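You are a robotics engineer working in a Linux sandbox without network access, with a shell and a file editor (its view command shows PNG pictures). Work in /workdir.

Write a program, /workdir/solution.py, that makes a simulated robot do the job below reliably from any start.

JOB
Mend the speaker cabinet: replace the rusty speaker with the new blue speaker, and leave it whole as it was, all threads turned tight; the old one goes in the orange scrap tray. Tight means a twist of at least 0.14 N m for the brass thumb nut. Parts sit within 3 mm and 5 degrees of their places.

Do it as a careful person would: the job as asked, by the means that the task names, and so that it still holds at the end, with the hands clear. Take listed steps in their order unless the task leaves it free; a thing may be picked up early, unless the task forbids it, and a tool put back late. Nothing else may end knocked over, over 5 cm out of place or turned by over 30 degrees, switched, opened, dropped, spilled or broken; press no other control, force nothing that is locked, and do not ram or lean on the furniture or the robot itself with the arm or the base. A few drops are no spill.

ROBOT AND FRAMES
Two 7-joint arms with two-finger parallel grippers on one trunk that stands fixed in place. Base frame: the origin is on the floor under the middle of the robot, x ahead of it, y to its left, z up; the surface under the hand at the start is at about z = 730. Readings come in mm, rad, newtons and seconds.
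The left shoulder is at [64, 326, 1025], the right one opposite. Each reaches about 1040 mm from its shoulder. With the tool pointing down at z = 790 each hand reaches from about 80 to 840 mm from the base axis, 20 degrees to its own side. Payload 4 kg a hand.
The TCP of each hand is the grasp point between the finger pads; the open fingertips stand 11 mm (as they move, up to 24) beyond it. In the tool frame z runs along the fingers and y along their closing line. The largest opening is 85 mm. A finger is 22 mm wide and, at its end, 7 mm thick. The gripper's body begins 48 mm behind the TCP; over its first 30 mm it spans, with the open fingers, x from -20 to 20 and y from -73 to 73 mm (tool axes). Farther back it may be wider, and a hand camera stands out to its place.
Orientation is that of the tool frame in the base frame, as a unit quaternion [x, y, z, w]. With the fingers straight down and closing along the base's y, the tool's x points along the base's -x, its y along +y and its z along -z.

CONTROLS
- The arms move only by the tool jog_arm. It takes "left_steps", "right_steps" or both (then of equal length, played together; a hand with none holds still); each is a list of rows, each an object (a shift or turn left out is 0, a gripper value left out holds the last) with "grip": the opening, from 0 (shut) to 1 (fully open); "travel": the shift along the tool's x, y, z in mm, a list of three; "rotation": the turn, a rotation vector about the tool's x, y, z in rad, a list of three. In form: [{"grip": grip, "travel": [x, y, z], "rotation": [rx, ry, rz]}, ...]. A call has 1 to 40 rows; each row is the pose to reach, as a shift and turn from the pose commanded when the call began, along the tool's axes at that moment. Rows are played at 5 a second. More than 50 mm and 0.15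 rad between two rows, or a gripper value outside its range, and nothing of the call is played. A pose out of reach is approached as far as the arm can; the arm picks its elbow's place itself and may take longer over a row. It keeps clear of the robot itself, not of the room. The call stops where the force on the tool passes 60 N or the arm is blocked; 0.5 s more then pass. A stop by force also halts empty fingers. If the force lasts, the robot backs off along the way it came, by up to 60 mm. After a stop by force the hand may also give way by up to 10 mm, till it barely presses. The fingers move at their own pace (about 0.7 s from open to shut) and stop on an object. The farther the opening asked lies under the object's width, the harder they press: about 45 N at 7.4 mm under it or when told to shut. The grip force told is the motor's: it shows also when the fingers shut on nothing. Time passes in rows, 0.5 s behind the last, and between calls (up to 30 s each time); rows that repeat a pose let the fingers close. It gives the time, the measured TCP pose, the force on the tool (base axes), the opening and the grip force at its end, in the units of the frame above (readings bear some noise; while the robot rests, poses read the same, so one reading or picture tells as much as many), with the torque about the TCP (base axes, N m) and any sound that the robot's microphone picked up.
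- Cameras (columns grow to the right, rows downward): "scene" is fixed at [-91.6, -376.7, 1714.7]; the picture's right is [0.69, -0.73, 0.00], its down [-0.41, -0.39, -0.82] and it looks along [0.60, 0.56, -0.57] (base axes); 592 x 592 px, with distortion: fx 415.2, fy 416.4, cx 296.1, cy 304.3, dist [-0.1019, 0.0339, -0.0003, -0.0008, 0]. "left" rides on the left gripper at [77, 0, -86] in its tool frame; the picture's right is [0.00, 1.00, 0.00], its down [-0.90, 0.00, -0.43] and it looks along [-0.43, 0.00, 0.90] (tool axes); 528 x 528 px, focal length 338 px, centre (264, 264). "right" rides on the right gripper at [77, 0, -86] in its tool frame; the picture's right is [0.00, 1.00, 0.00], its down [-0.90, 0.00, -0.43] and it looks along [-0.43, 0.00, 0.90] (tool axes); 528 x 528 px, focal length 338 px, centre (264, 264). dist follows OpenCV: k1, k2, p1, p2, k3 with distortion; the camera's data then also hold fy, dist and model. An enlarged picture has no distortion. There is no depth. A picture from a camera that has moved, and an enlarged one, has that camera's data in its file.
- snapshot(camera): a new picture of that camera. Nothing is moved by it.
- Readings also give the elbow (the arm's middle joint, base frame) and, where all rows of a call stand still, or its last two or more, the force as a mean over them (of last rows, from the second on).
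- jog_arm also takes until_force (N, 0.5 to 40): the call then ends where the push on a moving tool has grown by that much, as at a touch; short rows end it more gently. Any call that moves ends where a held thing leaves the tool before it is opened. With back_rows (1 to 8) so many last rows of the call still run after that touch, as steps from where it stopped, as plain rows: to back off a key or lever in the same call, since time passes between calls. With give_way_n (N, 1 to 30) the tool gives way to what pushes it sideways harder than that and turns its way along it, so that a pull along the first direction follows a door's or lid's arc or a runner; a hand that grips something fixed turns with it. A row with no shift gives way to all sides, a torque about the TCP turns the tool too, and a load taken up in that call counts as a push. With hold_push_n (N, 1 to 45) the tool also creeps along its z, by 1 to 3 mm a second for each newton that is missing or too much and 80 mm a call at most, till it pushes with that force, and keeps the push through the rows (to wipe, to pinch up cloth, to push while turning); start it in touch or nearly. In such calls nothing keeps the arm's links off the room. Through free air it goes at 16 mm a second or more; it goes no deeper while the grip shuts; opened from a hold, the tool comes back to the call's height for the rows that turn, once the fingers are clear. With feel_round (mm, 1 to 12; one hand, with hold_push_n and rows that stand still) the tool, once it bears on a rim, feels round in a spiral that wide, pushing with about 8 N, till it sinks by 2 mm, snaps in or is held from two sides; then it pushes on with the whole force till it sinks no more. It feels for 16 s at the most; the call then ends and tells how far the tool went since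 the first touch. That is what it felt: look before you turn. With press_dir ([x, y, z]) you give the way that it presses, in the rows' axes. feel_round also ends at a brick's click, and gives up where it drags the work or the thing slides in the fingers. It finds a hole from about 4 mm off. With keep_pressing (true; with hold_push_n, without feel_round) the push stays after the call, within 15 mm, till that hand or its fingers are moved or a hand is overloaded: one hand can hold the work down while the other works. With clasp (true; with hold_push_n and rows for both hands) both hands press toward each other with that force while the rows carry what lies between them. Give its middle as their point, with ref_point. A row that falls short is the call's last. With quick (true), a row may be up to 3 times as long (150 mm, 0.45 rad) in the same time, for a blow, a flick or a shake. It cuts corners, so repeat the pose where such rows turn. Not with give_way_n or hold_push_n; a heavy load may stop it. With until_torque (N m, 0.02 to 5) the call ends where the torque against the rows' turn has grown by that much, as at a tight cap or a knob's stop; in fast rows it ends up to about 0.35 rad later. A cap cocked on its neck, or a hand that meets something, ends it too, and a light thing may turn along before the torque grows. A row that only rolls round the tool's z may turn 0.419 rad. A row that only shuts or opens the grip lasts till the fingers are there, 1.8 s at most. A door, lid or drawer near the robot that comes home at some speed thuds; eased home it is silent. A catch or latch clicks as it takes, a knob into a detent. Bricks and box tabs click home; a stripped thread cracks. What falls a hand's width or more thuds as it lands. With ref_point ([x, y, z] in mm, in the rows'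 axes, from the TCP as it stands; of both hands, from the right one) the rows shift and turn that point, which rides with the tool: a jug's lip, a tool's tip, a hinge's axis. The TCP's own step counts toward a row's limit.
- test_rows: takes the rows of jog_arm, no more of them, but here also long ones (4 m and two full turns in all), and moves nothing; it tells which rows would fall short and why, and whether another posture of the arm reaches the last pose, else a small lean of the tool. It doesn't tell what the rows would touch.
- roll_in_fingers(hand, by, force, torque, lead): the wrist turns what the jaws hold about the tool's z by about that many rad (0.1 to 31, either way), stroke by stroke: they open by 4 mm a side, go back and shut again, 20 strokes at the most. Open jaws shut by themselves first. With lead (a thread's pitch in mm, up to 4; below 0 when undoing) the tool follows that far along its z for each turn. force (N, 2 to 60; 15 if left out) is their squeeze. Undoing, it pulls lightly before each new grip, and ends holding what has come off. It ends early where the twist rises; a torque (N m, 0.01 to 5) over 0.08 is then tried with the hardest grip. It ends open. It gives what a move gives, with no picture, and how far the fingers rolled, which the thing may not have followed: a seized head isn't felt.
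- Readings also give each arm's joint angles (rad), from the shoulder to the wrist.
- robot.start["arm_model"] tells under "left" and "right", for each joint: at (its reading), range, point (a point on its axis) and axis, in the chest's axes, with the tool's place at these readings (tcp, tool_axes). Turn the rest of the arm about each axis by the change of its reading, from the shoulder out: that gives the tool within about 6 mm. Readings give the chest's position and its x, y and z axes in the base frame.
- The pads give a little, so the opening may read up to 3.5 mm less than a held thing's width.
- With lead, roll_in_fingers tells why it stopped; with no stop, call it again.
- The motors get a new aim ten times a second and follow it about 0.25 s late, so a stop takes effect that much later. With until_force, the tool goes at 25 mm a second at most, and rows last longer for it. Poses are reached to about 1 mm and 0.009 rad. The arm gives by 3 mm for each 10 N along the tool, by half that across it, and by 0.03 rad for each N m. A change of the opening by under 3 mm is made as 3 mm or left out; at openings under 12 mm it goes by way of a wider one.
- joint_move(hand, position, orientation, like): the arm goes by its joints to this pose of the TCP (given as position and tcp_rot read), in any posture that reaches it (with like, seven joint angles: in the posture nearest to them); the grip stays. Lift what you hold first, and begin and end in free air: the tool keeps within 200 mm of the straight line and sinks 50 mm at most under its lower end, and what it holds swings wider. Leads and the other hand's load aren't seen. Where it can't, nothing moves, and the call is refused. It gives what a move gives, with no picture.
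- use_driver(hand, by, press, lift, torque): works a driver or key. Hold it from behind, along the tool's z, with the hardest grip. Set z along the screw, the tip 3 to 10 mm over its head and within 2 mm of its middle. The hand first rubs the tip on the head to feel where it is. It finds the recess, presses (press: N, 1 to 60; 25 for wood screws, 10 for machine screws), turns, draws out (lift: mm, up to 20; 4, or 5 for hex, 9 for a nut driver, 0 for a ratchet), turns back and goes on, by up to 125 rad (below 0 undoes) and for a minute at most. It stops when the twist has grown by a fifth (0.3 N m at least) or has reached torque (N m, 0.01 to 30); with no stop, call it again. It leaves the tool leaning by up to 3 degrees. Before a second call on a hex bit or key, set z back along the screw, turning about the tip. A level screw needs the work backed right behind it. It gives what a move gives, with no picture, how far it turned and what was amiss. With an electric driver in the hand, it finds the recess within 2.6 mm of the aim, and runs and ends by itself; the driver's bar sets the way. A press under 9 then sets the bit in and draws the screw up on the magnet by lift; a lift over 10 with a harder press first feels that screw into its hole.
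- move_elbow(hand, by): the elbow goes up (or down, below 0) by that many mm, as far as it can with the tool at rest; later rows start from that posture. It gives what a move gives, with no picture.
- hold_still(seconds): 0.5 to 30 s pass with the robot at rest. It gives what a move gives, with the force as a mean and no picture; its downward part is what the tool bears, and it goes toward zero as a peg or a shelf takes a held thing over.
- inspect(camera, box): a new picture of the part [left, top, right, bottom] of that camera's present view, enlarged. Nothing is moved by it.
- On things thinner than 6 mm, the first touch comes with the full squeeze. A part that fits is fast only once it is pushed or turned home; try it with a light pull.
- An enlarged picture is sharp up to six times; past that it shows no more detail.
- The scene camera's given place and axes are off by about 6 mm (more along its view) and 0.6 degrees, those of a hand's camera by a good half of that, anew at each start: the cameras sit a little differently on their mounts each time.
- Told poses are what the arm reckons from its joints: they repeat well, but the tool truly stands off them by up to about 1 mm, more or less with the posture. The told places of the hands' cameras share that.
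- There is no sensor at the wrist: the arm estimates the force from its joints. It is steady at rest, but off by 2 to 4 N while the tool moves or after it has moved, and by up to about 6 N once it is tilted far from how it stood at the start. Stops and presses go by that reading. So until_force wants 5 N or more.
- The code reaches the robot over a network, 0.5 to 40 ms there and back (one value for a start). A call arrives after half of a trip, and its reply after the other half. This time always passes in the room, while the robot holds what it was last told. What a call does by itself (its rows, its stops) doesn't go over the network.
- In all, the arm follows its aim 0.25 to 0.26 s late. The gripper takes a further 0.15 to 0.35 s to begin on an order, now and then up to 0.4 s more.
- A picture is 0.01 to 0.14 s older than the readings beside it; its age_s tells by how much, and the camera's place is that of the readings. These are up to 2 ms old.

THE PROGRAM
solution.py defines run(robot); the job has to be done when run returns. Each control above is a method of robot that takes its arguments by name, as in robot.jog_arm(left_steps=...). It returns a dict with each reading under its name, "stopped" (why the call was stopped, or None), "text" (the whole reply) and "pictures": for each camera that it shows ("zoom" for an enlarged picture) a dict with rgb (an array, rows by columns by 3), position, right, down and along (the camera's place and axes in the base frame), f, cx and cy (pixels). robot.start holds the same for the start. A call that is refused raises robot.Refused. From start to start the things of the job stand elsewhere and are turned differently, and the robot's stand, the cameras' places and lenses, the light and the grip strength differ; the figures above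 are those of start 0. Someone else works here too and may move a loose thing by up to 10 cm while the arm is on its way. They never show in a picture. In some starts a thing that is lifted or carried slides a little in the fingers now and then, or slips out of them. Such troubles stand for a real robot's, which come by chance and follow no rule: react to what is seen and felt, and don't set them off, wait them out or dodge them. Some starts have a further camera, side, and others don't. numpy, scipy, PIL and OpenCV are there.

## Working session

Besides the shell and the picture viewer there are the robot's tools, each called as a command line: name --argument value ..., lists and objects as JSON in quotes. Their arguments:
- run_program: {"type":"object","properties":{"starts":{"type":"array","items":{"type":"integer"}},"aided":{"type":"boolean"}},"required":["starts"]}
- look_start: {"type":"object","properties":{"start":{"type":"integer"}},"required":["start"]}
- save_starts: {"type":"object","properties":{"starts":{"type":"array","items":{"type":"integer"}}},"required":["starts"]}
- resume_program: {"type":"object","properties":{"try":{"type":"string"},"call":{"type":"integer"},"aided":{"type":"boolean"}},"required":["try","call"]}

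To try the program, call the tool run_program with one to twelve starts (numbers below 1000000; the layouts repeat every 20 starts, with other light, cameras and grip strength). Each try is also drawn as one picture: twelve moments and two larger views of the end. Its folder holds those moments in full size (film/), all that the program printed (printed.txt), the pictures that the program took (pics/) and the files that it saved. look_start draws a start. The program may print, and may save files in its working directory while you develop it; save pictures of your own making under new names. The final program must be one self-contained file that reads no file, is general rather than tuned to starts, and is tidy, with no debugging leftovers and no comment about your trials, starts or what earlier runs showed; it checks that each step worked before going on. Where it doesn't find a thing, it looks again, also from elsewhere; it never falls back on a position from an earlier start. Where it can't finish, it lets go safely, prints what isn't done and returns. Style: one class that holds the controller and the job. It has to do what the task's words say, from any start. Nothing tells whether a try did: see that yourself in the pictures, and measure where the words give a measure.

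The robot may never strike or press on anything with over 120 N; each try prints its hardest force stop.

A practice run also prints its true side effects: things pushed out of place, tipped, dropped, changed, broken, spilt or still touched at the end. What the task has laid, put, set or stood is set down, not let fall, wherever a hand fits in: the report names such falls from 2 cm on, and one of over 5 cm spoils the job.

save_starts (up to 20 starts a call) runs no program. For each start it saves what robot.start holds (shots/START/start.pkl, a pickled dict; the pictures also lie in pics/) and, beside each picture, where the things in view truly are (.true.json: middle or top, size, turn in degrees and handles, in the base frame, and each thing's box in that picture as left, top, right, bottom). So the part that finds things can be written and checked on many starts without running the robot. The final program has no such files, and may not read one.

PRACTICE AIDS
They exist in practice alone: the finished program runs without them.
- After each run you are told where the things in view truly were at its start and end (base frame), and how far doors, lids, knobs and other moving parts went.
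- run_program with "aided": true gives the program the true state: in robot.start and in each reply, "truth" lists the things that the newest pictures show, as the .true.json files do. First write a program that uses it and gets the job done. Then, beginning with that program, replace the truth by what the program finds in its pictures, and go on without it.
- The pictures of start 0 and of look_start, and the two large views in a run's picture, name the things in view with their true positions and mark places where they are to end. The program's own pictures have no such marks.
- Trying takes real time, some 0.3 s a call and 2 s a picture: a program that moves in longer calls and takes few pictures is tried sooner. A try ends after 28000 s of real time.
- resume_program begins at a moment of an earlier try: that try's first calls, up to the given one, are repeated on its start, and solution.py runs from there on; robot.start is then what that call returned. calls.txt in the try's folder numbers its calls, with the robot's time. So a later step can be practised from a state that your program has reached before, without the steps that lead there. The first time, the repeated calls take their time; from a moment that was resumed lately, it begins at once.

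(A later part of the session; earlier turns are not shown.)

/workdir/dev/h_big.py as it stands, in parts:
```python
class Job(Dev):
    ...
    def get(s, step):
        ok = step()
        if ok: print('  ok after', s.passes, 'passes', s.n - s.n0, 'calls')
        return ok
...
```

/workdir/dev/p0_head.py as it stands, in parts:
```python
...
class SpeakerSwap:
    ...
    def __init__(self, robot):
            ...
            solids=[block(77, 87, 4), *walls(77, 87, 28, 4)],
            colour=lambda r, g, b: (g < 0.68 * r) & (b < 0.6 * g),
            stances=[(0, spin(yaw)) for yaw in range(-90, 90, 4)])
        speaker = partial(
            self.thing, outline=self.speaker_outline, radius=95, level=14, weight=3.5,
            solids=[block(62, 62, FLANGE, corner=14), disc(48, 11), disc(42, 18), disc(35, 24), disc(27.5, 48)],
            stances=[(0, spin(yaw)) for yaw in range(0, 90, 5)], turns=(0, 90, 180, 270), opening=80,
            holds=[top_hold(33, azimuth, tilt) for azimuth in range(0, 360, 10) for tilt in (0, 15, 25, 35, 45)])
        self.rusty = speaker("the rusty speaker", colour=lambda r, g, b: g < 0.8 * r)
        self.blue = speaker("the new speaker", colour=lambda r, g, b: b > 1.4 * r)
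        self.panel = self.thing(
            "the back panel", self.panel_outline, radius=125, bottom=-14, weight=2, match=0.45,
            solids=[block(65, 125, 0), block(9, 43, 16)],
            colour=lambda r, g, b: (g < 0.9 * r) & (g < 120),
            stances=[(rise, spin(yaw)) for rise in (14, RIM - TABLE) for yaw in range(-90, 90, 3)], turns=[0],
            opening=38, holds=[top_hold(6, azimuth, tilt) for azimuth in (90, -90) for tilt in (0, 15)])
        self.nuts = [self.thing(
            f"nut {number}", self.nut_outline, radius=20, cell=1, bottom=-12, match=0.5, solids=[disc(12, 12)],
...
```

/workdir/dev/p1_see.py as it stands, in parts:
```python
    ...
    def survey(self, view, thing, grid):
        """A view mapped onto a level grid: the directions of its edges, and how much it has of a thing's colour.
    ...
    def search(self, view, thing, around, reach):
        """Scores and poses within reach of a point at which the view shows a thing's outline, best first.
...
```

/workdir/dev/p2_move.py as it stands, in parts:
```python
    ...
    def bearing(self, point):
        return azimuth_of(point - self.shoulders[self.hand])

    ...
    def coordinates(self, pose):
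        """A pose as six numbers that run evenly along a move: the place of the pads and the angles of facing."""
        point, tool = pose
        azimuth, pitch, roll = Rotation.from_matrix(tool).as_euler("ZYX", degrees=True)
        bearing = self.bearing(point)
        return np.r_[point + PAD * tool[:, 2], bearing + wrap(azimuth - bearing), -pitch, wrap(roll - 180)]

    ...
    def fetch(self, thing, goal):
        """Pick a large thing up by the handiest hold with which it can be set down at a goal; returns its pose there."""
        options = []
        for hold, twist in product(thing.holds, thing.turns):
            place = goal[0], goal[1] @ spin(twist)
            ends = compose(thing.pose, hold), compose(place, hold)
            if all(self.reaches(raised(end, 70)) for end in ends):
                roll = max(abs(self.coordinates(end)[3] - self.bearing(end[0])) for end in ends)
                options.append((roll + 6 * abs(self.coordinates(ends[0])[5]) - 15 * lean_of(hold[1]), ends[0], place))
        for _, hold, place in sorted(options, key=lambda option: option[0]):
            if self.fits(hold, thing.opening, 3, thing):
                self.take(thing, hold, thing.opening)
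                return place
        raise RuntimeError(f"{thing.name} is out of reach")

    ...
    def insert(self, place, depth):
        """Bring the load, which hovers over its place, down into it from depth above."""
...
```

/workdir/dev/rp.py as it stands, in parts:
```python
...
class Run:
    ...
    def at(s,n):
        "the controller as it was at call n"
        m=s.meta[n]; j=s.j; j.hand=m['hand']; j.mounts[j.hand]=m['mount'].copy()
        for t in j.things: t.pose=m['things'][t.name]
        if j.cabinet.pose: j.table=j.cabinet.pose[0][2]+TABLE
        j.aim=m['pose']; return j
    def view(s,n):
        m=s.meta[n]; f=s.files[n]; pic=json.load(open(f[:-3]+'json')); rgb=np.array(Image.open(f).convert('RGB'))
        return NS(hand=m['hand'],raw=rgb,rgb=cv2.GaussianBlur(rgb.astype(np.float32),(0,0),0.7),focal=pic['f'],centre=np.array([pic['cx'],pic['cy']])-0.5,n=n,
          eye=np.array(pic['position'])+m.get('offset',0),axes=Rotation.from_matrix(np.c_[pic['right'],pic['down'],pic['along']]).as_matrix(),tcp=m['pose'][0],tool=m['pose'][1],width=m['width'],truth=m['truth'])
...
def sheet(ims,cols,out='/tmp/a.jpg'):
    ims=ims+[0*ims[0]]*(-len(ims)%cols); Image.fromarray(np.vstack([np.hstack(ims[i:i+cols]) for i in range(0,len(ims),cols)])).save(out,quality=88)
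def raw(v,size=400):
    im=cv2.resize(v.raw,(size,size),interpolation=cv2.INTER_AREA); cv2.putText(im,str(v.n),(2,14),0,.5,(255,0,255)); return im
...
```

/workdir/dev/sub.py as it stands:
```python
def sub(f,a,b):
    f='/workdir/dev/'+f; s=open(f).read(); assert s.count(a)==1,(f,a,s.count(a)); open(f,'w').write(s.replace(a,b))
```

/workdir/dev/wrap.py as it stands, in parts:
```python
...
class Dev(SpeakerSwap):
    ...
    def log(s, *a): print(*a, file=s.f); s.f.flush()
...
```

```bash
cd /workdir/dev; cat p3_job.py; cat build.py; cat wrap.py
```

```text
    # ---------------------------------------------------------------- nuts

    @staticmethod
    def nut_hold(pose, azimuth, tilt, depth=7, aside=0):
        """The tool on a nut, with the fingertips depth past its head's middle or, across its ends, its own."""
        point, rotation = pose
        tool = facing(azimuth, tilt)
        axis = rotation[:, 2]
        middle = point + (6 + 3 * min(axis[2], 0)) * (1 - abs(axis @ tool[:, 1])) * axis
        return middle + (depth - 7 - PAD) * tool[:, 2] + aside * tool[:, 0], tool

    def nut_grasp(self, nut, pose, facings, margins=(5, 2)):
        """The first of some (azimuth, tilt) from which the fingers fit round a nut, as hold and opening."""
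        for margin, (azimuth, tilt), depth, aside in product(margins, facings, (7, 3), (0, 5, -5)):
            hold = self.nut_hold(pose, azimuth, tilt, depth, aside)
            along = abs(pose[1][:, 2] @ hold[1][:, 1])
            opening = 20 * np.sqrt(1 - min(along, 1) ** 2) + 24 * along + 3 + 2 * margin
            if self.fits(hold, opening, margin, nut):
                return hold, opening
        return None

    def righting_grasp(self, nut, pose, margins=(5, 2)):
        """A grasp from which tilting the tool up by a quarter turn raises a nut's head."""
        heading = azimuth_of(pose[1][:, 2])
        azimuths = self.azimuths(pose[0], heading) if lean_of(pose[1]) > 150 else heading + np.array([0, 8, -8])
        return self.nut_grasp(nut, pose, list(product(azimuths, (-28, -22))), margins)

    def park_nut(self, tilt):
        """Set the held nut down on the free board with the tool at a tilt, so that it is easy to go on with."""
        nut = self.load
        spots = [self.at_cabinet(x, y, BOARD)[0] for x, y in product((10, 50, -15), (335, 285, 235, 185, 385))]
        spots = [spot for spot in spots if self.ground(spot, self.obstacles(), 33) < spot[2] + 1]
        present = self.coordinates(self.aim)[3]
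        for choosy, spot in product((True, False), spots):
            for azimuth in self.azimuths(spot, present):
                rotation = facing(azimuth, tilt) @ nut.grasp[1]
                place = spot + (10 + 2 * abs(rotation[2, 2])) * UP, rotation
                goal = self.tool_for(place)
                if self.fits(raised(goal, 9), 34, 6) and (not choosy or lean_of(rotation) < 45 or all(
                        self.righting_grasp(nut, (place[0], spin(twist) @ rotation), [8]) for twist in (-20, 20))):
                    plumb = self.pose_at(np.r_[place[0] + 40 * UP, azimuth, 0, 0])
                    if tilt > 50:
                        self.travel(plumb)
                    self.put_down(goal)
                    if tilt > 50:
                        self.travel(plumb)
                    return
        raise RuntimeError(f"there is no room for {nut.name}")

    def retrieve(self, nut):
        """Bring a nut that has strayed or fallen over one step nearer to standing on the free board."""
        point, rotation = nut.pose
        lean, heading = lean_of(rotation), azimuth_of(rotation[:, 2])
        righting = lean > 45 and self.righting_grasp(nut, nut.pose)
        azimuths = (heading + np.add.outer((0, 20, -20, 45), (0, 180, 90, 270)).ravel() if 30 < lean < 150
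                    else self.azimuths(point, self.bearing(point)))
        facings = [(azimuth, tilt) for tilt in (0, 15, -15, 28, -28, 40) for azimuth in azimuths]
        grasp = righting or self.nut_grasp(nut, nut.pose, facings)
        if grasp:
            self.take(nut, *grasp)
            self.park_nut(self.coordinates(grasp[0])[4] + (min(lean, 90) if righting else 0))
        else:
            self.drag(nut)

    def drag(self, nut):
        """Draw a nut out of a nook with the shut fingertips on top of it."""
        point, others = nut.pose[0], self.obstacles(nut)
        ways = [spin(heading)[:, 0] for heading in range(0, 360, 15)]
        way = min(ways, key=lambda way: self.ground(point + np.outer(range(5, 41, 5), way), others, 14).sum())
        top = point + (10 + 2 * abs(nut.pose[1][2, 2])) * UP
        for tilt, azimuth, aside in product((15, -15, 28, -28), self.azimuths(point, azimuth_of(-way)), (2, 5)):
            tool = facing(azimuth, tilt)
            pose = top + aside * way - self.fingertip(0) * tool[:, 2] + 11 * np.sin(np.radians(tilt)) * tool[:, 0], tool
            if self.fits(pose, 0, 1.5, nut):
                self.travel(raised(pose, 8), 0)
                self.lower(pose)
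                self.move((self.aim[0] + 22 * way - 3 * UP, tool), stride=3, until_force=15)
                self.move(raised(self.aim, 35))
                nut.pose = point + 12 * way, nut.pose[1]
                return
        raise RuntimeError(f"{nut.name} lies out of the fingers' reach")

    def on_stud(self, nut):
        return lean_of(nut.pose[1]) < 12 and norm((self.in_cabinet(nut.pose[0]) - nut.stud)[:2]) < 5

    def turning_hold(self, point, roll, tilt):
        """The tool on a nut on its stud, with the wrist rolled from its middle."""
        return self.nut_hold((point, LEVEL), self.bearing(point) + roll, tilt, 7 - 0.15 * tilt)

    def turning_range(self, nut):
        """The least tilt with which the arm can work a nut on its stud, and how far it can swing either way."""
        point = self.at_cabinet(*nut.stud + (SEAT + THREAD) * UP)[0]
        for tilt in (0, 15, 25):
            rolls = [roll for roll in range(45, ROLL + 1, 5) if self.reaches(self.turning_hold(point, roll, tilt))]
            if rolls:
                return tilt, max(rolls)
        raise LookupError(f"the stud of {nut.name} is out of reach")

    def stroke(self, nut, sense, grip=13):
        """Turn a nut by one swing of the wrist: off its stud for sense 1 and, pushing lightly, on for -1."""
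        tilt, roll = self.turning_range(nut)
        self.move(self.turning_hold(nut.pose[0], -sense * roll, tilt))
        self.grip(grip)
        nut.pose = raised(nut.pose, max(sense * LEAD * roll / 180, SEAT - self.in_cabinet(nut.pose[0])[2]))
        self.move(self.turning_hold(nut.pose[0] + min(sense, 0) * UP, sense * roll, tilt))

    def unscrew(self, nut):
        """Turn a nut until a light pull takes it off its stud."""
        tilt, roll = self.turning_range(nut)
        hold = self.turning_hold(nut.pose[0], -roll, tilt)
        nut.pose, nut.tight = (nut.pose[0], LEVEL), False
        self.travel(raised(hold, 22), 32)
        self.descend(hold)
        grip = 0
        while self.in_cabinet(nut.pose[0])[2] < SEAT + THREAD + 3:
            self.stroke(nut, 1, grip)
            if self.in_cabinet(nut.pose[0])[2] > SEAT + THREAD - 0.4:
                hold, height = self.aim, self.pose()[0][2]
                self.move(raised(hold, 5), stride=2)
                if self.pose()[0][2] > height + 3:
                    nut.pose = raised(nut.pose, self.pose()[0][2] - height)
                    self.lift(nut)
                    return
                self.move(hold)
            self.grip(29)
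            grip = 13
        raise RuntimeError(f"{nut.name} does not come off")

    def thread(self, nut):
        """Put the held nut on its stud, and let go of it."""
        stud = self.thing("the stud", self.stud_outline, radius=12, level=10, match=0.35)
        stud.pose = self.at_cabinet(*nut.stud)
        tool = facing(self.bearing(stud.pose[0]) + 40 * (self.passes % 3 - 1), self.turning_range(nut)[0])
        rotation = spin(yaw_of(tool @ nut.grasp[1]))
        self.travel(raised(self.tool_for((stud.pose[0], rotation)), SEAT + THREAD + 35))
        self.refine(stud, (0, 1), (2.5, 1.5, 1, 0.6))
        place = raised((stud.pose[0], rotation), SEAT + THREAD)
        self.insert(place, STUD - FLANGE - THREAD)
        self.release(0)
        nut.pose = place

    def tighten(self, nut):
        """Run a nut down its stud and turn it tight.

        The last turn is rolled about the tool's own axis. Where the tool has to lean, that is
        only done for a short way at a time.
        """
        tilt, roll = self.turning_range(nut)
        strokes = round(5.6 * 180 / roll)
        for _ in range(8):
            for _ in range(strokes):
                self.stroke(nut, -1)
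                self.grip(29)
            holds = [self.turning_hold(nut.pose[0], 0, lean) for lean in range(tilt + 1)]
            self.move(next(hold for hold in holds if self.reaches(hold)))
            reply = self.call("roll_in_fingers", hand=self.hand, by=0.5 if tilt else 6, force=20, torque=TIGHT, lead=LEAD)
            self.aim = self.pose()
            self.grip(29)
            if "torque asked for" in reply["text"]:
                nut.tight = True
                self.move(raised(self.aim, 35))
                return
            strokes = 1
        raise RuntimeError(f"{nut.name} does not get tight")

    # ----------------------------------------------------------- the steps
    # Each returns True when it finds its work done.

    def find_cabinet(self):
        self.use("left")
        self.locate(self.panel, np.array([660, 130, self.table + RIM - TABLE], float), self.calibrate)
        self.cabinet.pose = self.rusty.pose = raised(self.panel.pose, -RIM)
        self.table = self.cabinet.pose[0][2] + TABLE
        for nut in self.nuts:
            nut.pose = self.at_cabinet(*nut.stud + SEAT * UP)
        return True

    def find_parts(self):
        self.use("right")
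        if not self.calibrate(self.panel, self.panel.pose[0]):
            return False
        for thing in (self.blue, self.tray):
            self.locate(thing, self.at_cabinet(0, -280, BOARD)[0])
        return True

    def open_cabinet(self):
        self.use("left")
        self.locate(self.panel)
        if self.in_cabinet(self.panel.pose[0])[2] < 10 and lean_of(self.panel.pose[1]) < 5:
            return True
        place = self.fetch(self.panel, self.at_cabinet(-126, 290, BOARD - self.panel.bottom))
        self.put_down(self.tool_for(place))
        return False

    def remove_nut(self, nut):
        self.locate(nut)
        if lean_of(nut.pose[1]) < 12 and self.in_cabinet(nut.pose[0])[1] > 150:
            return True
        if self.on_stud(nut):
            self.unscrew(nut)
            self.park_nut(self.turning_range(nut)[0])
        else:
            self.retrieve(nut)
        return False

    def scrap_speaker(self):
        self.use_nearer_hand(self.cabinet, self.tray)
        self.locate(self.tray)
        self.locate(self.rusty)
        point, rotation = compose(invert(self.tray.pose), self.rusty.pose)
        if norm(point[:2]) < 30 and point[2] < 8 and lean_of(rotation) < 4:
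            return True
        place = self.fetch(self.rusty, raised(self.tray.pose, 4))
        self.travel(raised(self.tool_for(place), 40))
        place = compose(invert(self.tray.pose), place)
        if not self.refine(self.tray, FLAT, (5, 3, 2)):
            raise RuntimeError("the scrap tray is no longer where it was")
        self.check_load()
        goal = self.tool_for(compose(self.tray.pose, place))
        self.move(raised(goal, 32))
        self.lower(goal)
        self.release()
        return False

    def fit_speaker(self):
        self.use_nearer_hand(self.cabinet, self.blue)
        self.locate(self.blue)
        x, y, z = self.in_cabinet(self.blue.pose[0])
        if np.hypot(x, y) < 4 and z < 1.5 and lean_of(self.blue.pose[1]) < 1.5:
            return True
        if np.hypot(x, y) > 100 and not self.register(self.baffle_outline):
            raise RuntimeError("the studs do not show")
        place = self.fetch(self.blue, self.cabinet.pose)
        self.travel(raised(self.tool_for(place), STUD + 14))
        self.insert(place, STUD)
        self.press(8)
        self.release()
        return False

    def refit_nut(self, nut):
        self.use("left")
        self.locate(nut)
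        if self.on_stud(nut):
            if nut.tight and self.in_cabinet(nut.pose[0])[2] < SEAT + 1.3:
                return True
            self.unscrew(nut)
        else:
            azimuths = self.azimuths(nut.pose[0], self.bearing(nut.pose[0]) + 40 * (self.passes % 3 - 1))
            facings = list(product(azimuths, [self.turning_range(nut)[0]]))
            grasp = lean_of(nut.pose[1]) < 6 and self.nut_grasp(nut, nut.pose, facings)
            if not grasp:
                self.retrieve(nut)
                return False
            self.take(nut, *grasp)
        self.thread(nut)
        self.tighten(nut)
        return False

    def close_cabinet(self):
        self.locate(self.panel)
        x, y, z = self.in_cabinet(self.panel.pose[0])
        if "snap" in self.sounds and np.hypot(x, y) < 4 and z < RIM + 1.5:
            return True
        place = self.fetch(self.panel, self.at_cabinet(0, 0, RIM + 1))
        self.sounds = ""
        self.travel(raised(self.tool_for(place), 22))
        self.insert(place, -self.panel.bottom)
        for force in (15, 25, 35, 44):
            if "snap" not in self.sounds:
                self.press(force)
        self.release()
        return False

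    # ------------------------------------------------------------- the job

    def finish(self, step):
        """Repeat a step until it finds its work done; tells whether it did."""
        searches = 0
        for self.passes in range(20):
            try:
                if step():
                    return True
            except (RuntimeError, LookupError, self.robot.Refused) as setback:
                print(f"Setback: {setback}.")
                try:
                    self.recover()
                except (RuntimeError, self.robot.Refused) as hitch:
                    print(f"While going clear: {hitch}.")
                searches += isinstance(setback, LookupError)
                if searches > 1:
                    break
        return False

    def steps(self):
        return [("find the cabinet", self.find_cabinet),
                ("find the new speaker and the tray", self.find_parts),
                ("take the back panel off", self.open_cabinet),
                *((f"take {nut.name} off", partial(self.remove_nut, nut)) for nut in self.nuts),
                ("put the rusty speaker in the tray", self.scrap_speaker),
                ("set the new speaker on the studs", self.fit_speaker),
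                *((f"turn {nut.name} on tight", partial(self.refit_nut, nut)) for nut in reversed(self.nuts)),
                ("see all nuts in their seats", partial(self.register, self.fixings_outline)),
                ("snap the back panel on", self.close_cabinet)]

    def mend(self):
        steps = self.steps()
        while steps and self.finish(steps[0][1]):
            steps.pop(0)
        self.finish(lambda: self.retreat() or True)
        print("Not done: " + "; ".join(what for what, _ in steps) + "." if steps else "The cabinet is mended.")


def run(robot):
    SpeakerSwap(robot).mend()
"build.py [final] [last=N] [hooks=file] [resume=run:step]"
import sys,pickle,zlib,base64
D='/workdir/dev/'; o=dict((a.split('=')+[1])[:2] for a in sys.argv[1:])
s=''.join(open(D+f).read() for f in ('p0_head.py','p1_see.py','p2_move.py','p3_job.py'))
if 'final' not in o:
    res=''
    if 'resume' in o:
        run,step=o['resume'].split(':'); m=pickle.load(open(f'/workdir/runs/{run}/meta.pkl','rb'))['marks'][int(step)]
        res=base64.b64encode(zlib.compress(pickle.dumps(m))).decode(); print('resume at call',m['call'])
    hooks=open(D+o['hooks']).read() if 'hooks' in o else 'Job = Dev\n'
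    s+=open(D+'wrap.py').read().replace('#HOOKS',hooks)+f"LAST={o.get('last',99)}\nRESUME={res!r}\n"
compile(s,'solution.py','exec'); open('/workdir/solution.py','w').write(s); print(len(s.split('\n')),'lines')


# ======================= development wrapper =======================
import pickle, time, traceback, base64, zlib
np.set_printoptions(precision=1, suppress=True, linewidth=250)
class Stop(Exception): pass
class Dev(SpeakerSwap):
    def __init__(s, robot):
        s.n = 0; s.f = open('log.txt', 'w'); s.meta = {}; s.stepno = 0; s.marks = {}
        if RESUME:
            d = pickle.loads(zlib.decompress(base64.b64decode(RESUME)))
            real = dict(robot.start); robot.start.update(d['start']); super().__init__(robot); s.state = dict(d['state']); s.state.update(real)
            for k, v in d['attrs'].items(): setattr(s, k, v)
            for t, v in zip(s.things, d['things']): vars(t).update(v)
            s.stepno = d['stepno']; s.start0 = d['start']
        else:
            super().__init__(robot)
            s.start0 = {k: v for k, v in robot.start.items() if k != 'truth'}
            s.start0['pictures'] = {h: dict(robot.start['pictures'][h], rgb=np.zeros((528, 1, 3), np.uint8)) for h in HANDS}
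    def log(s, *a): print(*a, file=s.f); s.f.flush()
    def say(s, *a): s.log('##', *a); print('%.0f' % s.state['t'], *a)
    def call(s, control, **kw):
        try: o = super().call(control, **kw)
        except s.robot.Refused as e:
            s.log('REFUSED', control, e); raise
        s.n += 1; h = s.hand
        if control == 'hold_still': return o
        if control == 'inspect':
            s.meta[s.n] = dict(hand=h, pose=s.pose(), width=s.width(), mount=s.mounts[h].copy(), offset=s.offsets[h].copy(), truth=o.get('truth'), things={t.name: t.pose for t in s.things}); s.truth = o.get('truth')
            return o
        c = s.coordinates(s.pose()); rows = kw.get(h + '_steps', [])
        s.log('%4d %6.1f %s %-4s%2d' % (s.n, o['t'], h[0], control[:4], len(rows)), s.pose()[0], c[3:], 'F', np.array(s.state[h + '_ft_force']), 'T %.2f' % s.state[h + '_torque'][2], 'w', s.width(), 'q', np.array(s.state[h + '_joint angles'])[[2, 3, 5, 6]],
              {k: v for k, v in kw.items() if k in ('until_force', 'hold_push_n', 'feel_round')} or '',
              [l[:170] for l in o['text'].split('\n') if not l.startswith(('left_', 'right_', 'chest', 'head', 't:', 'left joints', 'right joints', 'stops so far'))] or '')
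        return o
    def view_from(s, picture, hand):
        v = super().view_from(picture, hand); v.n = s.n; return v
    def fit(s, views, outline, pose, free, *a, **k):
        p, q = super().fit(views, outline, pose, free, *a, **k)
        s.fits_ = getattr(s, 'fits_', []) + ['%.2f' % q]; s.last = (p, q, [v.n for v in views]); return p, q
    def report(s, what, thing, ok):
        p = thing.pose if ok else s.last[0] if hasattr(s, 'last') else None
        s.log('   >', what, thing.name, ok, *((p[0], 'yaw %.1f lean %.1f head %.0f' % (yaw_of(p[1]), lean_of(p[1]), azimuth_of(p[1][:, 2])), s.last[2]) if p else ()), ' '.join(getattr(s, 'fits_', []))); s.fits_ = []
    def measure(s, thing, around):
        ok = super().measure(thing, around); s.report('measure', thing, ok); return ok
    def refine(s, thing, *a):
        ok = super().refine(thing, *a); s.report('refine', thing, ok); return ok
    def calibrate(s, thing, around):
        ok = super().calibrate(thing, around); s.report('calibrate', thing, ok); s.log('   mount', s.mounts[s.hand] * [1, 1, 1, 573, 573, 573], s.offsets[s.hand]); return ok
    def register(s, o):
        ok = super().register(o); s.report('register', s.cabinet, ok); return ok
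    def search(s, view, thing, around, reach):
        t = time.time(); m = super().search(view, thing, around, reach); out = []
        for sc, (p, R) in m:
            if len(out) < (4 if reach > 50 else 1) and all(norm(p - o[1]) > 16 for o in out): out.append((sc, p, lean_of(R)))
        s.log('   search', thing.name, view.n, '%.1fs' % (time.time() - t), *('%.2f %s l%.0f' % o for o in out)); return m
    def lower(s, goal):
        r = super().lower(goal); s.log('   short %.1f' % r, (s.pose()[0] - goal[0])[:2]); return r
    def recover(s):
        s.log(traceback.format_exc()[-700:]); super().recover()
    def steps(s): return super().steps()[s.stepno:LAST]
    def finish(s, step):
        s.marks[s.stepno] = dict(call=s.n, stepno=s.stepno, start=s.start0, state={k: v for k, v in s.state.items() if k not in ('pictures', 'truth')},
            attrs={k: getattr(s, k) for k in ('hand', 'aim', 'table', 'sounds')} | {k: {h: m.copy() for h, m in getattr(s, k).items()} for k in ('mounts', 'offsets')},
            things=[{k: v for k, v in vars(t).items() if k in ('pose', 'grasp', 'taken_at', 'doubted', 'tight', 'tumbles')} for t in s.things])
        s.log('==== step', s.stepno, 'call', s.n); ok = super().finish(step); s.stepno += 1; return ok
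#HOOKS
def run(robot):
    d = Job(robot)
    try: d.mend()
    except Stop: pass
    finally:
        print('t', d.state['t']); pickle.dump(dict(meta=d.meta, marks=d.marks), open('meta.pkl', 'wb'))
```

```bash
cd /workdir/dev; cat h_big.py; echo ------; cat h_nut.py; echo ------; cat rp.py; echo -----; cat an.py; echo ----; cat dd.py; ls /workdir/runs | tr '\n' ' '
```

```text
class Job(Dev):
    def steps(s):
        s.rng = np.random.default_rng(int(s.robot.start['pictures']['left']['rgb'].sum()) % 100000)
        base = SpeakerSwap.steps(s); out = base[:3]
        out += [('pd', s.panel_drop), ('pg', partial(s.get, s.open_cabinet))] * 2 + base[3:7]
        out += [('rd', s.rusty_drop), ('rg', partial(s.get, s.scrap_speaker))]
        out += [('bd', s.blue_drop), ('bg', partial(s.get, s.fit_speaker))] * 2
        out += [('pd', s.panel_drop), ('pg', partial(s.get, s.close_cabinet))]
        return out[s.stepno:LAST]
    def get(s, step):
        ok = step()
        if ok: print('  ok after', s.passes, 'passes', s.n - s.n0, 'calls')
        return ok
    def shed(s, a, b, lo, hi):
        thing = s.load; f = s.rng.uniform(lo, hi); v = s.rng.choice([0, 35, 35])
        ca, cb = s.coordinates(a), s.coordinates(b); way = (cb - ca)[:3] * [1, 1, 0]; way /= norm(way)
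        c = ca + f * (cb - ca); c[:3] -= way * v; pose = s.pose_at(c)
        z = s.cabinet.pose[0][2] + RIM + 9 - thing.bottom
        s.travel(raised(pose, z - compose(pose, thing.grasp)[0][2])); s.load = None
        s.play([{'grip': min(1, s.width() / 85 + .2), 'travel': (way @ s.aim[1] * v * k).tolist()} for k in (1, 2)], s.aim); s.aim = s.pose()
        point = compose(s.pose(), thing.grasp)[0]; s.fall(thing, compose(s.pose(), thing.grasp))
        s.move(raised(s.aim, 60)); s.n0 = s.n
        vs = list(s.views(thing.pose[0] + thing.level * UP, thing.radius + 15, [(155 + thing.radius / 2, 0)] * 1))
        key = {'the back panel': 'panel', 'the rusty speaker': 'rusty', 'the new speaker': 'blue'}[thing.name]
        t = [t for t in s.truth if key in t['name']]
        s.say('drop', key, s.in_cabinet(point).round()[:2], 'v', v, '->', *((s.in_cabinet(np.array(t[0]['centre'])).round(), 'tilt', t[0]['tilt']) if t else ()), [v.n for v in vs])
        return True
    def panel_drop(s):
        s.use('left'); s.locate(s.panel); s.fetch(s.panel, s.at_cabinet(0, 0, RIM))
        a, b = s.tool_for(s.at_cabinet(-126, 290, 0)), s.tool_for(s.at_cabinet(0, 0, 0))
        return s.shed(*((a, b) if s.rng.random() < .5 else (b, a)), 0.2, 0.8)
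    def rusty_drop(s):
        s.use_nearer_hand(s.cabinet, s.tray); s.locate(s.rusty)
        place = s.fetch(s.rusty, raised(s.tray.pose, 4))
        return s.shed(s.aim, s.tool_for(place), 0.2, 0.8)
    def blue_drop(s):
        s.use_nearer_hand(s.cabinet, s.blue); s.locate(s.blue)
        s.home = getattr(s, 'home', s.blue.pose)
        place = s.fetch(s.blue, s.cabinet.pose)
        return s.shed(s.tool_for((s.home[0], place[1])), s.tool_for(place), 0.4, 0.85)
------
class Job(Dev):
    def steps(s):
        s.rng = np.random.default_rng(int(s.robot.start['pictures']['left']['rgb'].sum()) % 100000)
        out = SpeakerSwap.steps(s); out = [out[0], out[2], out[3]]
        for k in range(6): out += [('drop', s.drop), ('get', s.get)]
        return out
    def get(s):
        nut = s.nuts[0]; ok = s.remove_nut(nut)
        if ok: print('  ok after', s.passes, 'passes', s.n - s.n0, 'calls')
        return ok
    def locate(s, thing, *a):
        try: super().locate(thing, *a)
        finally:
            if getattr(s, 'fresh', 0):
                s.fresh = 0; s.say('  found', s.in_cabinet(thing.pose[0]).round(), 'lean %.0f' % lean_of(thing.pose[1]), s.n - s.n0)
    def drop(s):
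        nut = s.nuts[0]; s.locate(nut)
        grasp = s.nut_grasp(nut, nut.pose, list(product(s.azimuths(nut.pose[0], s.bearing(nut.pose[0])), [0])))
        s.take(nut, *grasp)
        x, y = s.rng.uniform(-60, 55), s.rng.uniform(-60, 140); v = s.rng.choice([0, 0, 30, -30])
        if v < 0: y = max(y, 30)
        p = s.at_cabinet(x, y - v, 102)[0]; tool = facing(s.bearing(p) + s.rng.uniform(-120, 120), 0)
        s.travel((p, tool)); s.load = None
        step = s.cabinet.pose[1][:, 1] @ s.aim[1] * v
        s.play([{'grip': 0.4, 'travel': (step * k).tolist()} for k in (1, 2, 3)], s.aim); s.aim = s.pose()
        point = p + s.cabinet.pose[1][:, 1] * v * 2
        s.fall(nut, (point, LEVEL))
        s.say('drop at %.0f %.0f v %d' % (x, y, v)); s.n0 = s.n; s.fresh = 1
        return True
------
"offline harness on the pictures of a run"
import pickle,glob,sys,time,os,json
import numpy as np
from PIL import Image
np.set_printoptions(precision=2,suppress=True,linewidth=200)
D='/workdir/dev/'
exec(''.join(open(D+f).read() for f in ('p0_head.py','p1_see.py','p2_move.py','p3_job.py')))
NS=SimpleNamespace
class Run:
    def __init__(s,name):
        s.dir=f'/workdir/runs/{name}/'; d=pickle.load(open(s.dir+'meta.pkl','rb')); s.meta,s.marks=d['meta'],d['marks']
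        fs=sorted(glob.glob(s.dir+'pics/*_zoom.png'),key=lambda f:int(os.path.basename(f).split('_')[0])); s.files=dict(zip(list(s.meta)[::-1],fs[::-1]))
        s.j=SpeakerSwap(NS(start=list(s.marks.values())[0]['start']))
    def at(s,n):
        "the controller as it was at call n"
        m=s.meta[n]; j=s.j; j.hand=m['hand']; j.mounts[j.hand]=m['mount'].copy()
        for t in j.things: t.pose=m['things'][t.name]
        if j.cabinet.pose: j.table=j.cabinet.pose[0][2]+TABLE
        j.aim=m['pose']; return j
    def view(s,n):
        m=s.meta[n]; f=s.files[n]; pic=json.load(open(f[:-3]+'json')); rgb=np.array(Image.open(f).convert('RGB'))
        return NS(hand=m['hand'],raw=rgb,rgb=cv2.GaussianBlur(rgb.astype(np.float32),(0,0),0.7),focal=pic['f'],centre=np.array([pic['cx'],pic['cy']])-0.5,n=n,
          eye=np.array(pic['position'])+m.get('offset',0),axes=Rotation.from_matrix(np.c_[pic['right'],pic['down'],pic['along']]).as_matrix(),tcp=m['pose'][0],tool=m['pose'][1],width=m['width'],truth=m['truth'])
def draw(j,v,outline,pose,r=22,size=400,txt=''):
    p,R=pose; uv0=j.project(v,p); k=size/(2*r*v.focal/norm(p-v.eye))
    im=cv2.warpAffine(v.raw,np.array([[k,0,size/2-k*uv0[0]],[0,k,size/2-k*uv0[1]]]),(size,size),flags=cv2.INTER_CUBIC)
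    for e,c in outline(R.T@(j.camera(v)[0]-p)):
        W=p+e[:,0]@R.T
        for u,ok in zip((j.project(v,W)-uv0)*k+size/2,j.visible(v,W)):
            if abs(u).max()<2000: cv2.circle(im,tuple(int(x*16) for x in u),14,(0,255,0) if ok else (255,0,0),-1,cv2.LINE_AA,4)
    cv2.putText(im,txt or str(v.n),(2,12),0,.42,(255,0,255)); return im
def sheet(ims,cols,out='/tmp/a.jpg'):
    ims=ims+[0*ims[0]]*(-len(ims)%cols); Image.fromarray(np.vstack([np.hstack(ims[i:i+cols]) for i in range(0,len(ims),cols)])).save(out,quality=88)
def raw(v,size=400):
    im=cv2.resize(v.raw,(size,size),interpolation=cv2.INTER_AREA); cv2.putText(im,str(v.n),(2,14),0,.5,(255,0,255)); return im
if __name__=='__main__':
    r=Run(sys.argv[1]); sheet([raw(r.view(int(n)),int(sys.argv[3])) for n in sys.argv[4:]],int(sys.argv[2]))
-----
"an.py RUNPREFIX : anomalies in the logs"
import sys,glob,re
for d in sorted(glob.glob(f'/workdir/runs/{sys.argv[1]}*')):
    try: L=open(d+'/log.txt').read().split('\n')
    except OSError: continue
    out=[]; step=None; low=[]; T=0; sh=[]; last=''
    for l in L:
        if l.startswith('===='): step=l.split()[2]
        m=re.match(r' *(\d+) +[\d.]+ [lr] ',l)
        if m: last=m.group(1)
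        tag=f'  s{step} c{last} '
        if l.startswith(('RuntimeError','LookupError','REFUSED','##')): out.append(tag+l[:150])
        if '   >' in l:
            if ' False' in l: out.append(tag+re.sub(r' yaw \S+| head \S+','',l.strip())[:150])
            else:
                q=max(map(float,l.split('] ')[-1].split())) if 'calibrate' not in l else float(l.split()[-1])
                if q<0.66: low.append(f"s{step}:{' '.join(l.split(' True')[0].split()[1:]).replace('the ','')}={q}")
                lean=float(re.search(r'lean (\S+)',l).group(1))
                if lean>5: out.append(tag+re.sub(r' yaw \S+','',l.strip())[:110])
        if 'short' in l and l.startswith('   short'):
            v=float(l.split()[1]); sh.append(v)
        m=re.search(r' T (\S+) ',l)
        if m: T=max(T,abs(float(m.group(1))))
        if re.search(r"feel_round|out of reach|blocked|passed its|thud|crack|left the tool",l): out.append(tag+re.sub(r' q \[[^]]*\]','',l[12:])[:210])
    print(d.split('/')[-1],'Tmax',T,'short',sh and (min(sh),max(sh)),*low); 
    if out: print('\n'.join(out))
----
"the drop cases of big things"
from rp import *
import re
def drops(pattern='01[78]*'):
    for d in sorted(glob.glob('/workdir/runs/'+pattern)):
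        name=os.path.basename(d); L=open(d+'/log.txt').read(); r=None
        for m in re.finditer(r'## drop (\w+) .* tilt (\d+) \[(\d+), (\d+), (\d+)\]',L):
            r=r or Run(name); yield r,name[-3:],m.group(1),[int(m.group(k)) for k in (3,4,5)]
def truth(v,key): return [t for t in v.truth if key in t['name']][0]
def thing_of(j,key): return dict(panel=j.panel,rusty=j.rusty,blue=j.blue)[key]
002_start4 003_start4 004_start1 004_start4 005_start4 006_start4 007_start4 008_start4 009_start0 009_start1 009_start14 010_start10 010_start11 010_start17 010_start19 010_start2 010_start3 010_start34 010_start5 010_start6 010_start7 010_start8 010_start9 011_start19 012_start0 012_start1 013_start0 013_start1 013_start14 013_start5 014_start101 014_start102 014_start103 014_start104 014_start105 014_start106 014_start107 014_start108 014_start109 014_start110 014_start111 014_start112 015_start122 015_start123 015_start124 015_start126 015_start127 015_start128 015_start129 015_start130 015_start131 015_start132 015_start133 015_start135 016_start200 016_start201 016_start203 016_start205 016_start207 016_start210 016_start214 016_start216 017_start220 017_start221 017_start223 017_start225 017_start227 017_start234 018_start240 018_start241 018_start242 018_start243 018_start244 018_start245 018_start247 018_start250 018_start254 018_start256 019_start260 019_start261 019_start262 019_start263 019_start265 019_start267 019_start274 019_start276 
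```

```bash
cd /workdir/runs; ls 019_start260 | head -20; cat 019_start260/printed.txt | cut -c1-200 | head -60
```

```text
calls.txt
film
film.png
log.txt
meta.pkl
pics
printed.txt
solution.py
Setback: the back panel slipped out of the fingers.
216 drop panel [-77. 178.] v 35 -> [-55. 157.  49.] tilt 28 [146]
  ok after 1 passes 32 calls
Setback: the back panel slipped out of the fingers.
314 drop panel [-82. 190.] v 35 -> [-94. 208.  36.] tilt 21 [216]
  ok after 1 passes 34 calls
980 drop rusty [ -45. -125.] v 0 -> [ -42. -209.   19.] tilt 127 [513]
  ok after 1 passes 71 calls
Setback: the new speaker slipped out of the fingers.
1272 drop blue [ -69. -205.] v 0 -> [ -76. -285.    7.] tilt 0 [701]
Setback: the hand met something on its way down.
Setback: the hand met something on its way down.
Setback: the hand met something on its way down.
Setback: the hand met something on its way down.
Setback: the hand met something on its way down.
Setback: the hand met something on its way down.
Setback: the hand met something on its way down.
Setback: the hand met something on its way down.
Setback: the hand met something on its way down.
Setback: the hand met something on its way down.
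Setback: the hand met something on its way down.
Setback: the hand met something on its way down.
Setback: the hand met something on its way down.
Setback: the hand met something on its way down.
Setback: the hand met something on its way down.
Setback: the hand met something on its way down.
Setback: the hand met something on its way down.
Setback: the hand met something on its way down.
Setback: the hand met something on its way down.
Setback: the hand met something on its way down.
Not done: bg; bd; bg; pd; pg.
t 2077.4
```

```bash
cd /workdir/runs; for s in 260 263 276; do echo == $s; grep -n "drop rusty" 019_start$s/log.txt | head -2; done; grep -n -A75 "drop rusty" 019_start260/log.txt | cut -c1-190 | grep -E ">|search|##|Error|short" | head -40
```

```text
== 260
516:## drop rusty [ -45. -125.] v 0 -> [ -42. -209.   19.] tilt 127 [513]
== 263
458:## drop rusty [ -54. -150.] v 35 -> [ -55. -260.    6.] tilt 180 [482]
== 276
489:## drop rusty [ -46. -127.] v 0 -> [ -58. -264.    7.] tilt 180 [511]
516:## drop rusty [ -45. -125.] v 0 -> [ -42. -209.   19.] tilt 127 [513]
520-   search the scrap tray 517 0.0s 0.74 [ 562.8 -158.3  743.1] l0
523-   search the scrap tray 521 0.0s 0.75 [ 559.8 -150.8  743.1] l0
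524-   > measure the scrap tray False [ 561.3 -154.6  737. ] yaw 81.2 lean 1.8 head -111 [517, 521] 0.17 0.15 0.23 0.20 0.13 0.08 0.02 0.01 0.24 0.20 0.22 0.15 0.10 0.01 0.02 0.03
526-   search the scrap tray 524 0.3s 1.17 [ 552.6 -183.3  743.1] l0 0.84 [ 560.  -158.3  743.1] l0 0.74 [ 527.6 -183.3  743.1] l0 0.54 [ 527.6 -158.3  743.1] l0
528-   search the scrap tray 527 0.0s 1.11 [ 552.6 -183.3  743.1] l0
531-   search the scrap tray 531 0.0s 1.13 [ 552.6 -180.8  743.1] l0
532-   > measure the scrap tray True [ 552.6 -181.8  742.7] yaw -16.7 lean 0.5 head 122 [527, 531] 0.76 0.76 0.78 0.80 0.76 0.77 0.09 0.75 0.79 0.76 0.80 0.80 0.79 0.77 0.79 0.75
534-   search the rusty speaker 534 0.6s 0.50 [645.   -3.1 743.1] l36
537-   search the rusty speaker 538 0.7s 0.34 [651.6 104.1 799.1] l51
538-   > measure the rusty speaker False [644.7  64.5 874.6] yaw -8.6 lean 42.7 head -86 [534, 538] 0.17 0.10 0.15 0.12 0.13 0.14 0.15 0.07 0.14 0.15 0.13 0.08 0.11 0.12 0.16 0.11
540-   search the rusty speaker 541 12.0s 0.71 [ 736.9 -122.9  743.1] l0 0.67 [ 732.  -114.1  763.1] l12 0.62 [641.2  -3.9 783.1] l49 0.54 [654.6 163.8 819.1] l43
543-   search the rusty speaker 545 0.8s 0.88 [ 736.9 -126.9  743.1] l0
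545-   search the rusty speaker 548 0.8s 0.87 [ 734.9 -126.9  743.1] l0
546-   > measure the rusty speaker True [ 736.  -126.2  742.9] yaw -8.1 lean 0.1 head -46 [545, 548] 0.91 0.90 0.91 0.91 0.91 0.90 0.90 0.90 0.91 0.90 0.91 0.91 0.91 0.90 0.90 0.89
549-   > refine the rusty speaker True [ 736.2 -125.9  742.9] yaw -8.0 lean 0.1 head -46 [552] 0.92
556-   > refine the scrap tray True [ 552.4 -182.5  742.7] yaw -16.7 lean 0.5 head 122 [560] 0.91
557-   > refine the rusty speaker True [ 552.8 -181.6  784.9] yaw -16.9 lean 0.9 head 105 [562] 0.83
560-   short 0.4 [0.3 0.3]
565-   search the scrap tray 570 0.0s 0.94 [ 552.5 -182.5  743.1] l0
567-   search the scrap tray 573 0.0s 0.97 [ 552.2 -182.4  743.1] l0
568-   > measure the scrap tray True [ 552.4 -182.3  742.8] yaw -16.7 lean 0.3 head 129 [570, 573] 0.78 0.78 0.79 0.80 0.11 0.78 0.78 0.15 0.80 0.78 0.79 0.80 0.80 0.78 0.10 0.15
570-   search the rusty speaker 576 0.0s 0.86 [ 552.7 -182.1  746.8] l0
573-   search the rusty speaker 580 0.0s 0.87 [ 552.7 -180.2  746.8] l0
574-   > measure the rusty speaker True [ 552.6 -181.9  746.7] yaw 73.2 lean 0.1 head 57 [576, 580] 0.86 0.88 0.87 0.88 0.89 0.87 0.23 0.90 0.88 0.88 0.87 0.88 0.24 0.87 0.23 0.90
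580-   search the new speaker 586 0.0s
583-   search the new speaker 590 0.0s
584-   > measure the new speaker False [ 552.6 -181.9  746.7] yaw 73.2 lean 0.1 head 57 [576, 580] 
586-   search the new speaker 593 0.1s 0.25 [ 703.6 -173.9  743.1] l0 0.18 [595.9 -40.2 743.1] l0 0.17 [639.8 -34.2 743.1] l0 0.16 [ 588.6 -166.   757.7] l0
588-   search the new speaker 596 0.1s 0.28 [ 703.6 -174.1  743.1] l0 0.17 [ 703.6 -156.2  743.1] l0 0.15 [ 585.  -157.8  750.7] l0 0.15 [ 587.8 -172.6  757.7] l0
590-   search the new speaker 599 0.1s 0.26 [ 703.7 -173.8  743.1] l0 0.18 [613.8 -54.  743.1] l0 0.18 [ 611.1 -183.2  750.7] l0 0.16 [641.8 -34.1 743.1] l0
```

```bash
cd /workdir/dev; cat > /tmp/x.py <<'E'
from rp import *
import re
ims=[]
for s in (260,263,276):
    r=Run(f'019_start{s}'); L=open(r.dir+'log.txt').read()
    n=int(re.search(r'drop rusty .*\[(\d+)\]',L).group(1))
    ks=[k for k in r.meta if k>=n][:3]
    ims+=[raw(r.view(k),420) for k in ks]
    print(s,[ (t['name'],t.get('centre'),t.get('size'),t.get('tilt')) for t in r.meta[n]['truth'] if 'rusty' in t['name'] or 'tray' in t['name']])
sheet(ims,3)
E
PYTHONPATH=. python3 /tmp/x.py
```

```text
Traceback (most recent call last):
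  File "/tmp/x.py", line 1, in <module>
    from rp import *
  File "/workdir/dev/rp.py", line 7, in <module>
    exec(''.join(open(D+f).read() for f in ('p0_head.py','p1_see.py','p2_move.py','p3_job.py')))
    ~~~~^^^^^^^^^^^^^^^^^^^^^^^^^^^^^^^^^^^^^^^^^^^^^^^^^^^^^^^^^^^^^^^^^^^^^^^^^^^^^^^^^^^^^^^^
  File "<string>", line 12, in <module>
ModuleNotFoundError: No module named 'cv2'
```

```bash
cd /workdir/dev; cp /tmp/x.py t19.py; python3 t19.py
```

```text
260 [('rusty speaker', [639.0, -20.0, 778.0], [120.0, 120.0, 48.0], 127), ('orange scrap tray', [552.0, -182.0, 756.0], [175.0, 155.0, 28.0], 0)]
263 [('rusty speaker', [624.0, -120.0, 766.0], [120.0, 120.0, 48.0], 180), ('orange scrap tray', [550.0, -236.0, 756.0], [175.0, 155.0, 28.0], 0)]
276 [('rusty speaker', [623.0, -174.0, 766.0], [120.0, 120.0, 48.0], 180), ('orange scrap tray', [557.0, -284.0, 756.0], [175.0, 155.0, 28.0], 0)]
```

View /tmp/a.jpg

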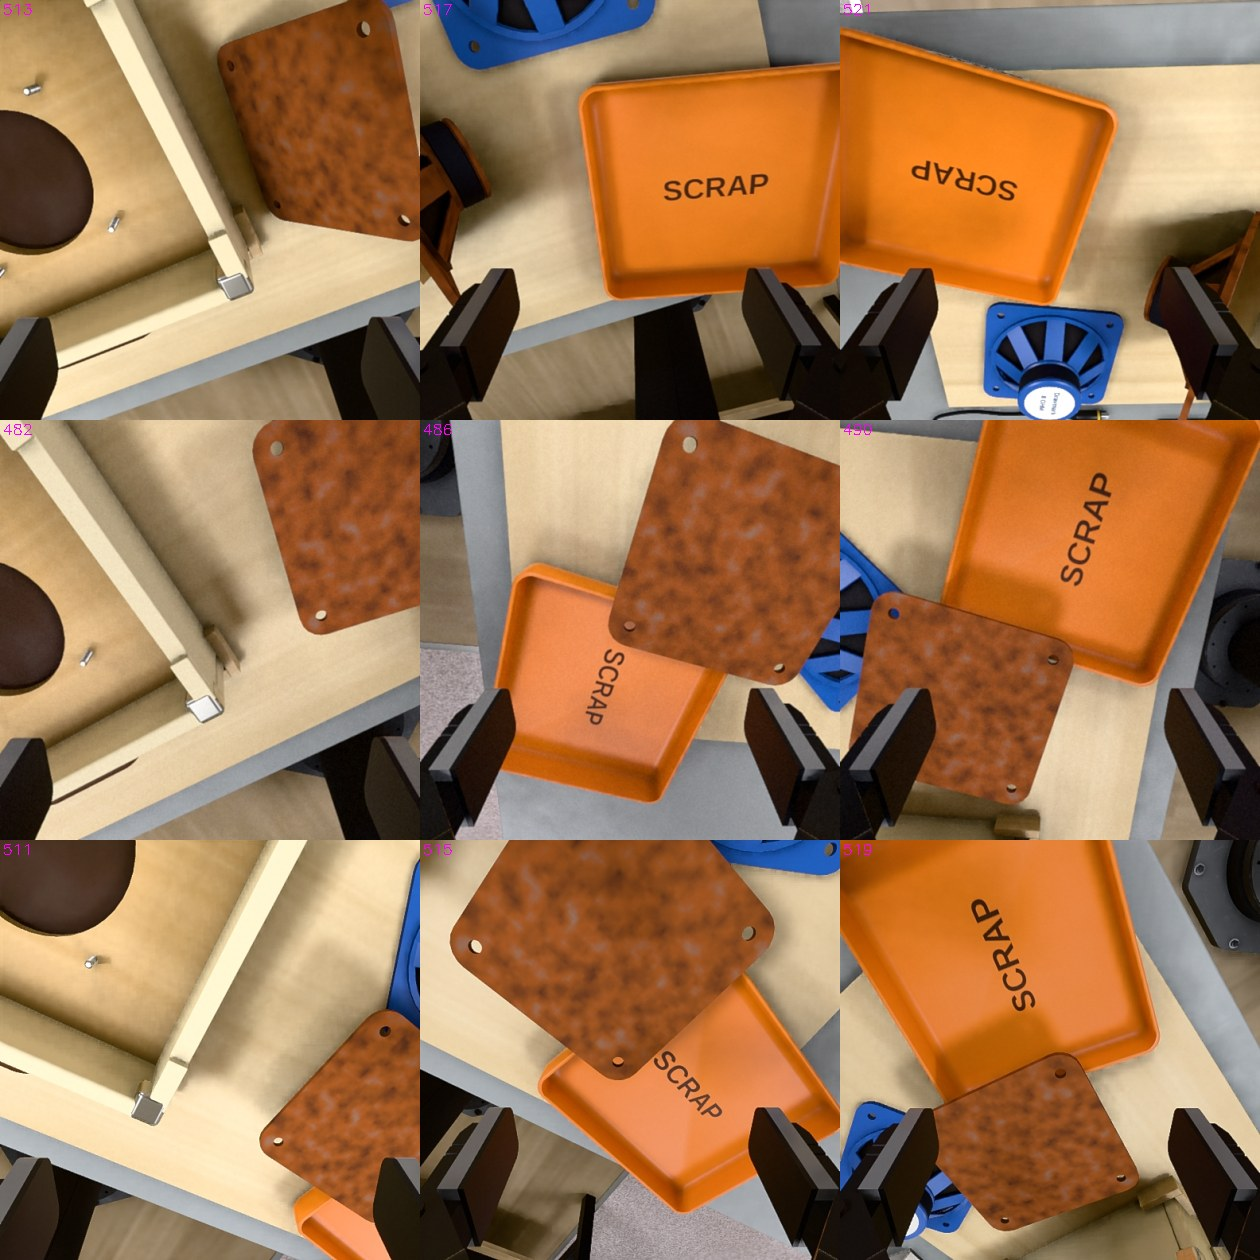

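```bash
cd /workdir/dev; cat sub.py; cat > /tmp/e.py <<'E'
import sys; sys.path.insert(0,'/workdir/dev')
from sub import sub
sub('p0_head.py','''colour=lambda r, g, b: g < 0.8 * r)''','''colour=lambda r, g, b: (g < 0.8 * r) - 2.0 * (b > 1.4 * r))''')
sub('p0_head.py','''colour=lambda r, g, b: b > 1.4 * r)''','''colour=lambda r, g, b: (b > 1.4 * r) - 0.5 * (g < 0.7 * r))''')
sub('p2_move.py','''        options = []
        for hold, twist''','''        options, swing = [], (0, 50, -50)[self.passes % 3]
        for hold, twist''')
sub('p2_move.py','''roll = max(abs(self.coordinates(end)[3] - self.bearing(end[0])) for end in ends)''','''roll = max(abs(self.coordinates(end)[3] - self.bearing(end[0]) - swing) for end in ends)''')
E
python3 /tmp/e.py
cat > t20.py <<'E'
from rp import *
r=Run('019_start260')
for n in (545,548):
    j=r.at(n); v=r.view(n)
    for t in (j.rusty,j.blue):
        m=j.search(v,t,np.array([736,-126,743.]),30); print(n,t.name,m and (round(m[0][0],2),m[0][1][0]))
for n in (576,580):
    j=r.at(n); v=r.view(n)
    for t in (j.rusty,j.blue):
        m=j.search(v,t,np.array([552,-182,747.]),30); print(n,t.name,m and (round(m[0][0],2),m[0][1][0]))
# colour margins on all speaker looks of earlier runs
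import re
for d in sorted(glob.glob('/workdir/runs/015*'))+sorted(glob.glob('/workdir/runs/019*')):
    r=Run(os.path.basename(d)); L=open(d+'/log.txt').read(); out={}
    for m in re.finditer(r'> measure the (rusty|new) speaker True \[([^]]*)\].*?\[(\d+), (\d+)\]',L):
        p=np.array(m.group(2).split(),float)
        for n in (int(m.group(3)),int(m.group(4))):
            j=r.at(n); v=r.view(n)
            for key,t in (('rusty',j.rusty),('new',j.blue)):
                grid=np.stack(np.mgrid[-62:63,-62:63,:1],-1)[:,:,0]*2+p+[0,0,14]
                c=j.survey(v,t,grid)[1][47:78,47:78]
                out.setdefault((m.group(1),key),[]).append(c[15,15] if key==m.group(1) else c.max())
    print(d[-3:],*('%s>%s %.2f'%(k[0],k[1],min(x) if k[0]==k[1] else max(x)) for k,x in sorted(out.items())))
E
python3 t20.py
```

```text
def sub(f,a,b):
    f='/workdir/dev/'+f; s=open(f).read(); assert s.count(a)==1,(f,a,s.count(a)); open(f,'w').write(s.replace(a,b))
545 the rusty speaker []
545 the new speaker (np.float32(0.95), array([ 736.  , -126.  ,  743.07]))
548 the rusty speaker []
548 the new speaker (np.float32(0.95), array([ 735.99, -125.99,  743.07]))
576 the rusty speaker []
576 the new speaker (np.float32(0.59), array([ 552.25, -180.3 ,  795.08]))
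580 the rusty speaker []
580 the new speaker (np.float32(0.64), array([ 547.67, -163.91,  795.08]))
122 new>new 0.51 new>rusty -0.90 rusty>new -0.20 rusty>rusty 0.56
123 new>new 0.52 new>rusty -0.79 rusty>new -0.22 rusty>rusty 0.64
124 new>new 0.49 new>rusty -0.74 rusty>new -0.22 rusty>rusty 0.61
126 new>new 0.46 new>rusty -0.74 rusty>new -0.23 rusty>rusty 0.64
127 new>new 0.48 new>rusty -0.71 rusty>new -0.24 rusty>rusty 0.61
128 new>new 0.41 new>rusty -0.65 rusty>new -0.24 rusty>rusty 1.00
129 new>new 0.54 new>rusty -0.78 rusty>new -0.22 rusty>rusty 0.62
130 new>new 0.45 new>rusty -0.88 rusty>new -0.21 rusty>rusty 0.57
131 new>new 0.47 new>rusty -0.69 rusty>new -0.21 rusty>rusty 0.61
132 new>new 0.51 new>rusty -0.82 rusty>new -0.21 rusty>rusty 0.59
133 new>new 0.49 new>rusty -0.88 rusty>new -0.22 rusty>rusty 0.61
135 new>new 0.51 new>rusty -0.85 rusty>new -0.23 rusty>rusty 0.62
260 new>new 0.31 new>rusty 0.44 rusty>new 0.78 rusty>rusty -1.04
261 new>new 0.51 new>rusty -0.53 rusty>new -0.21 rusty>rusty 0.60
262 new>new 0.48 new>rusty -0.76 rusty>new -0.20 rusty>rusty 0.63
263 new>new 0.56 new>rusty -0.74 rusty>new 0.72 rusty>rusty -1.06
265 new>new 0.48 new>rusty -0.83 rusty>new -0.15 rusty>rusty 0.59
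267 new>new 0.47 new>rusty -0.53 rusty>new -0.22 rusty>rusty 0.58
274 new>new 0.48 new>rusty -0.45 rusty>new -0.22 rusty>rusty 0.65
276 new>new 0.49 new>rusty -0.79 rusty>new 0.77 rusty>rusty -1.02
```

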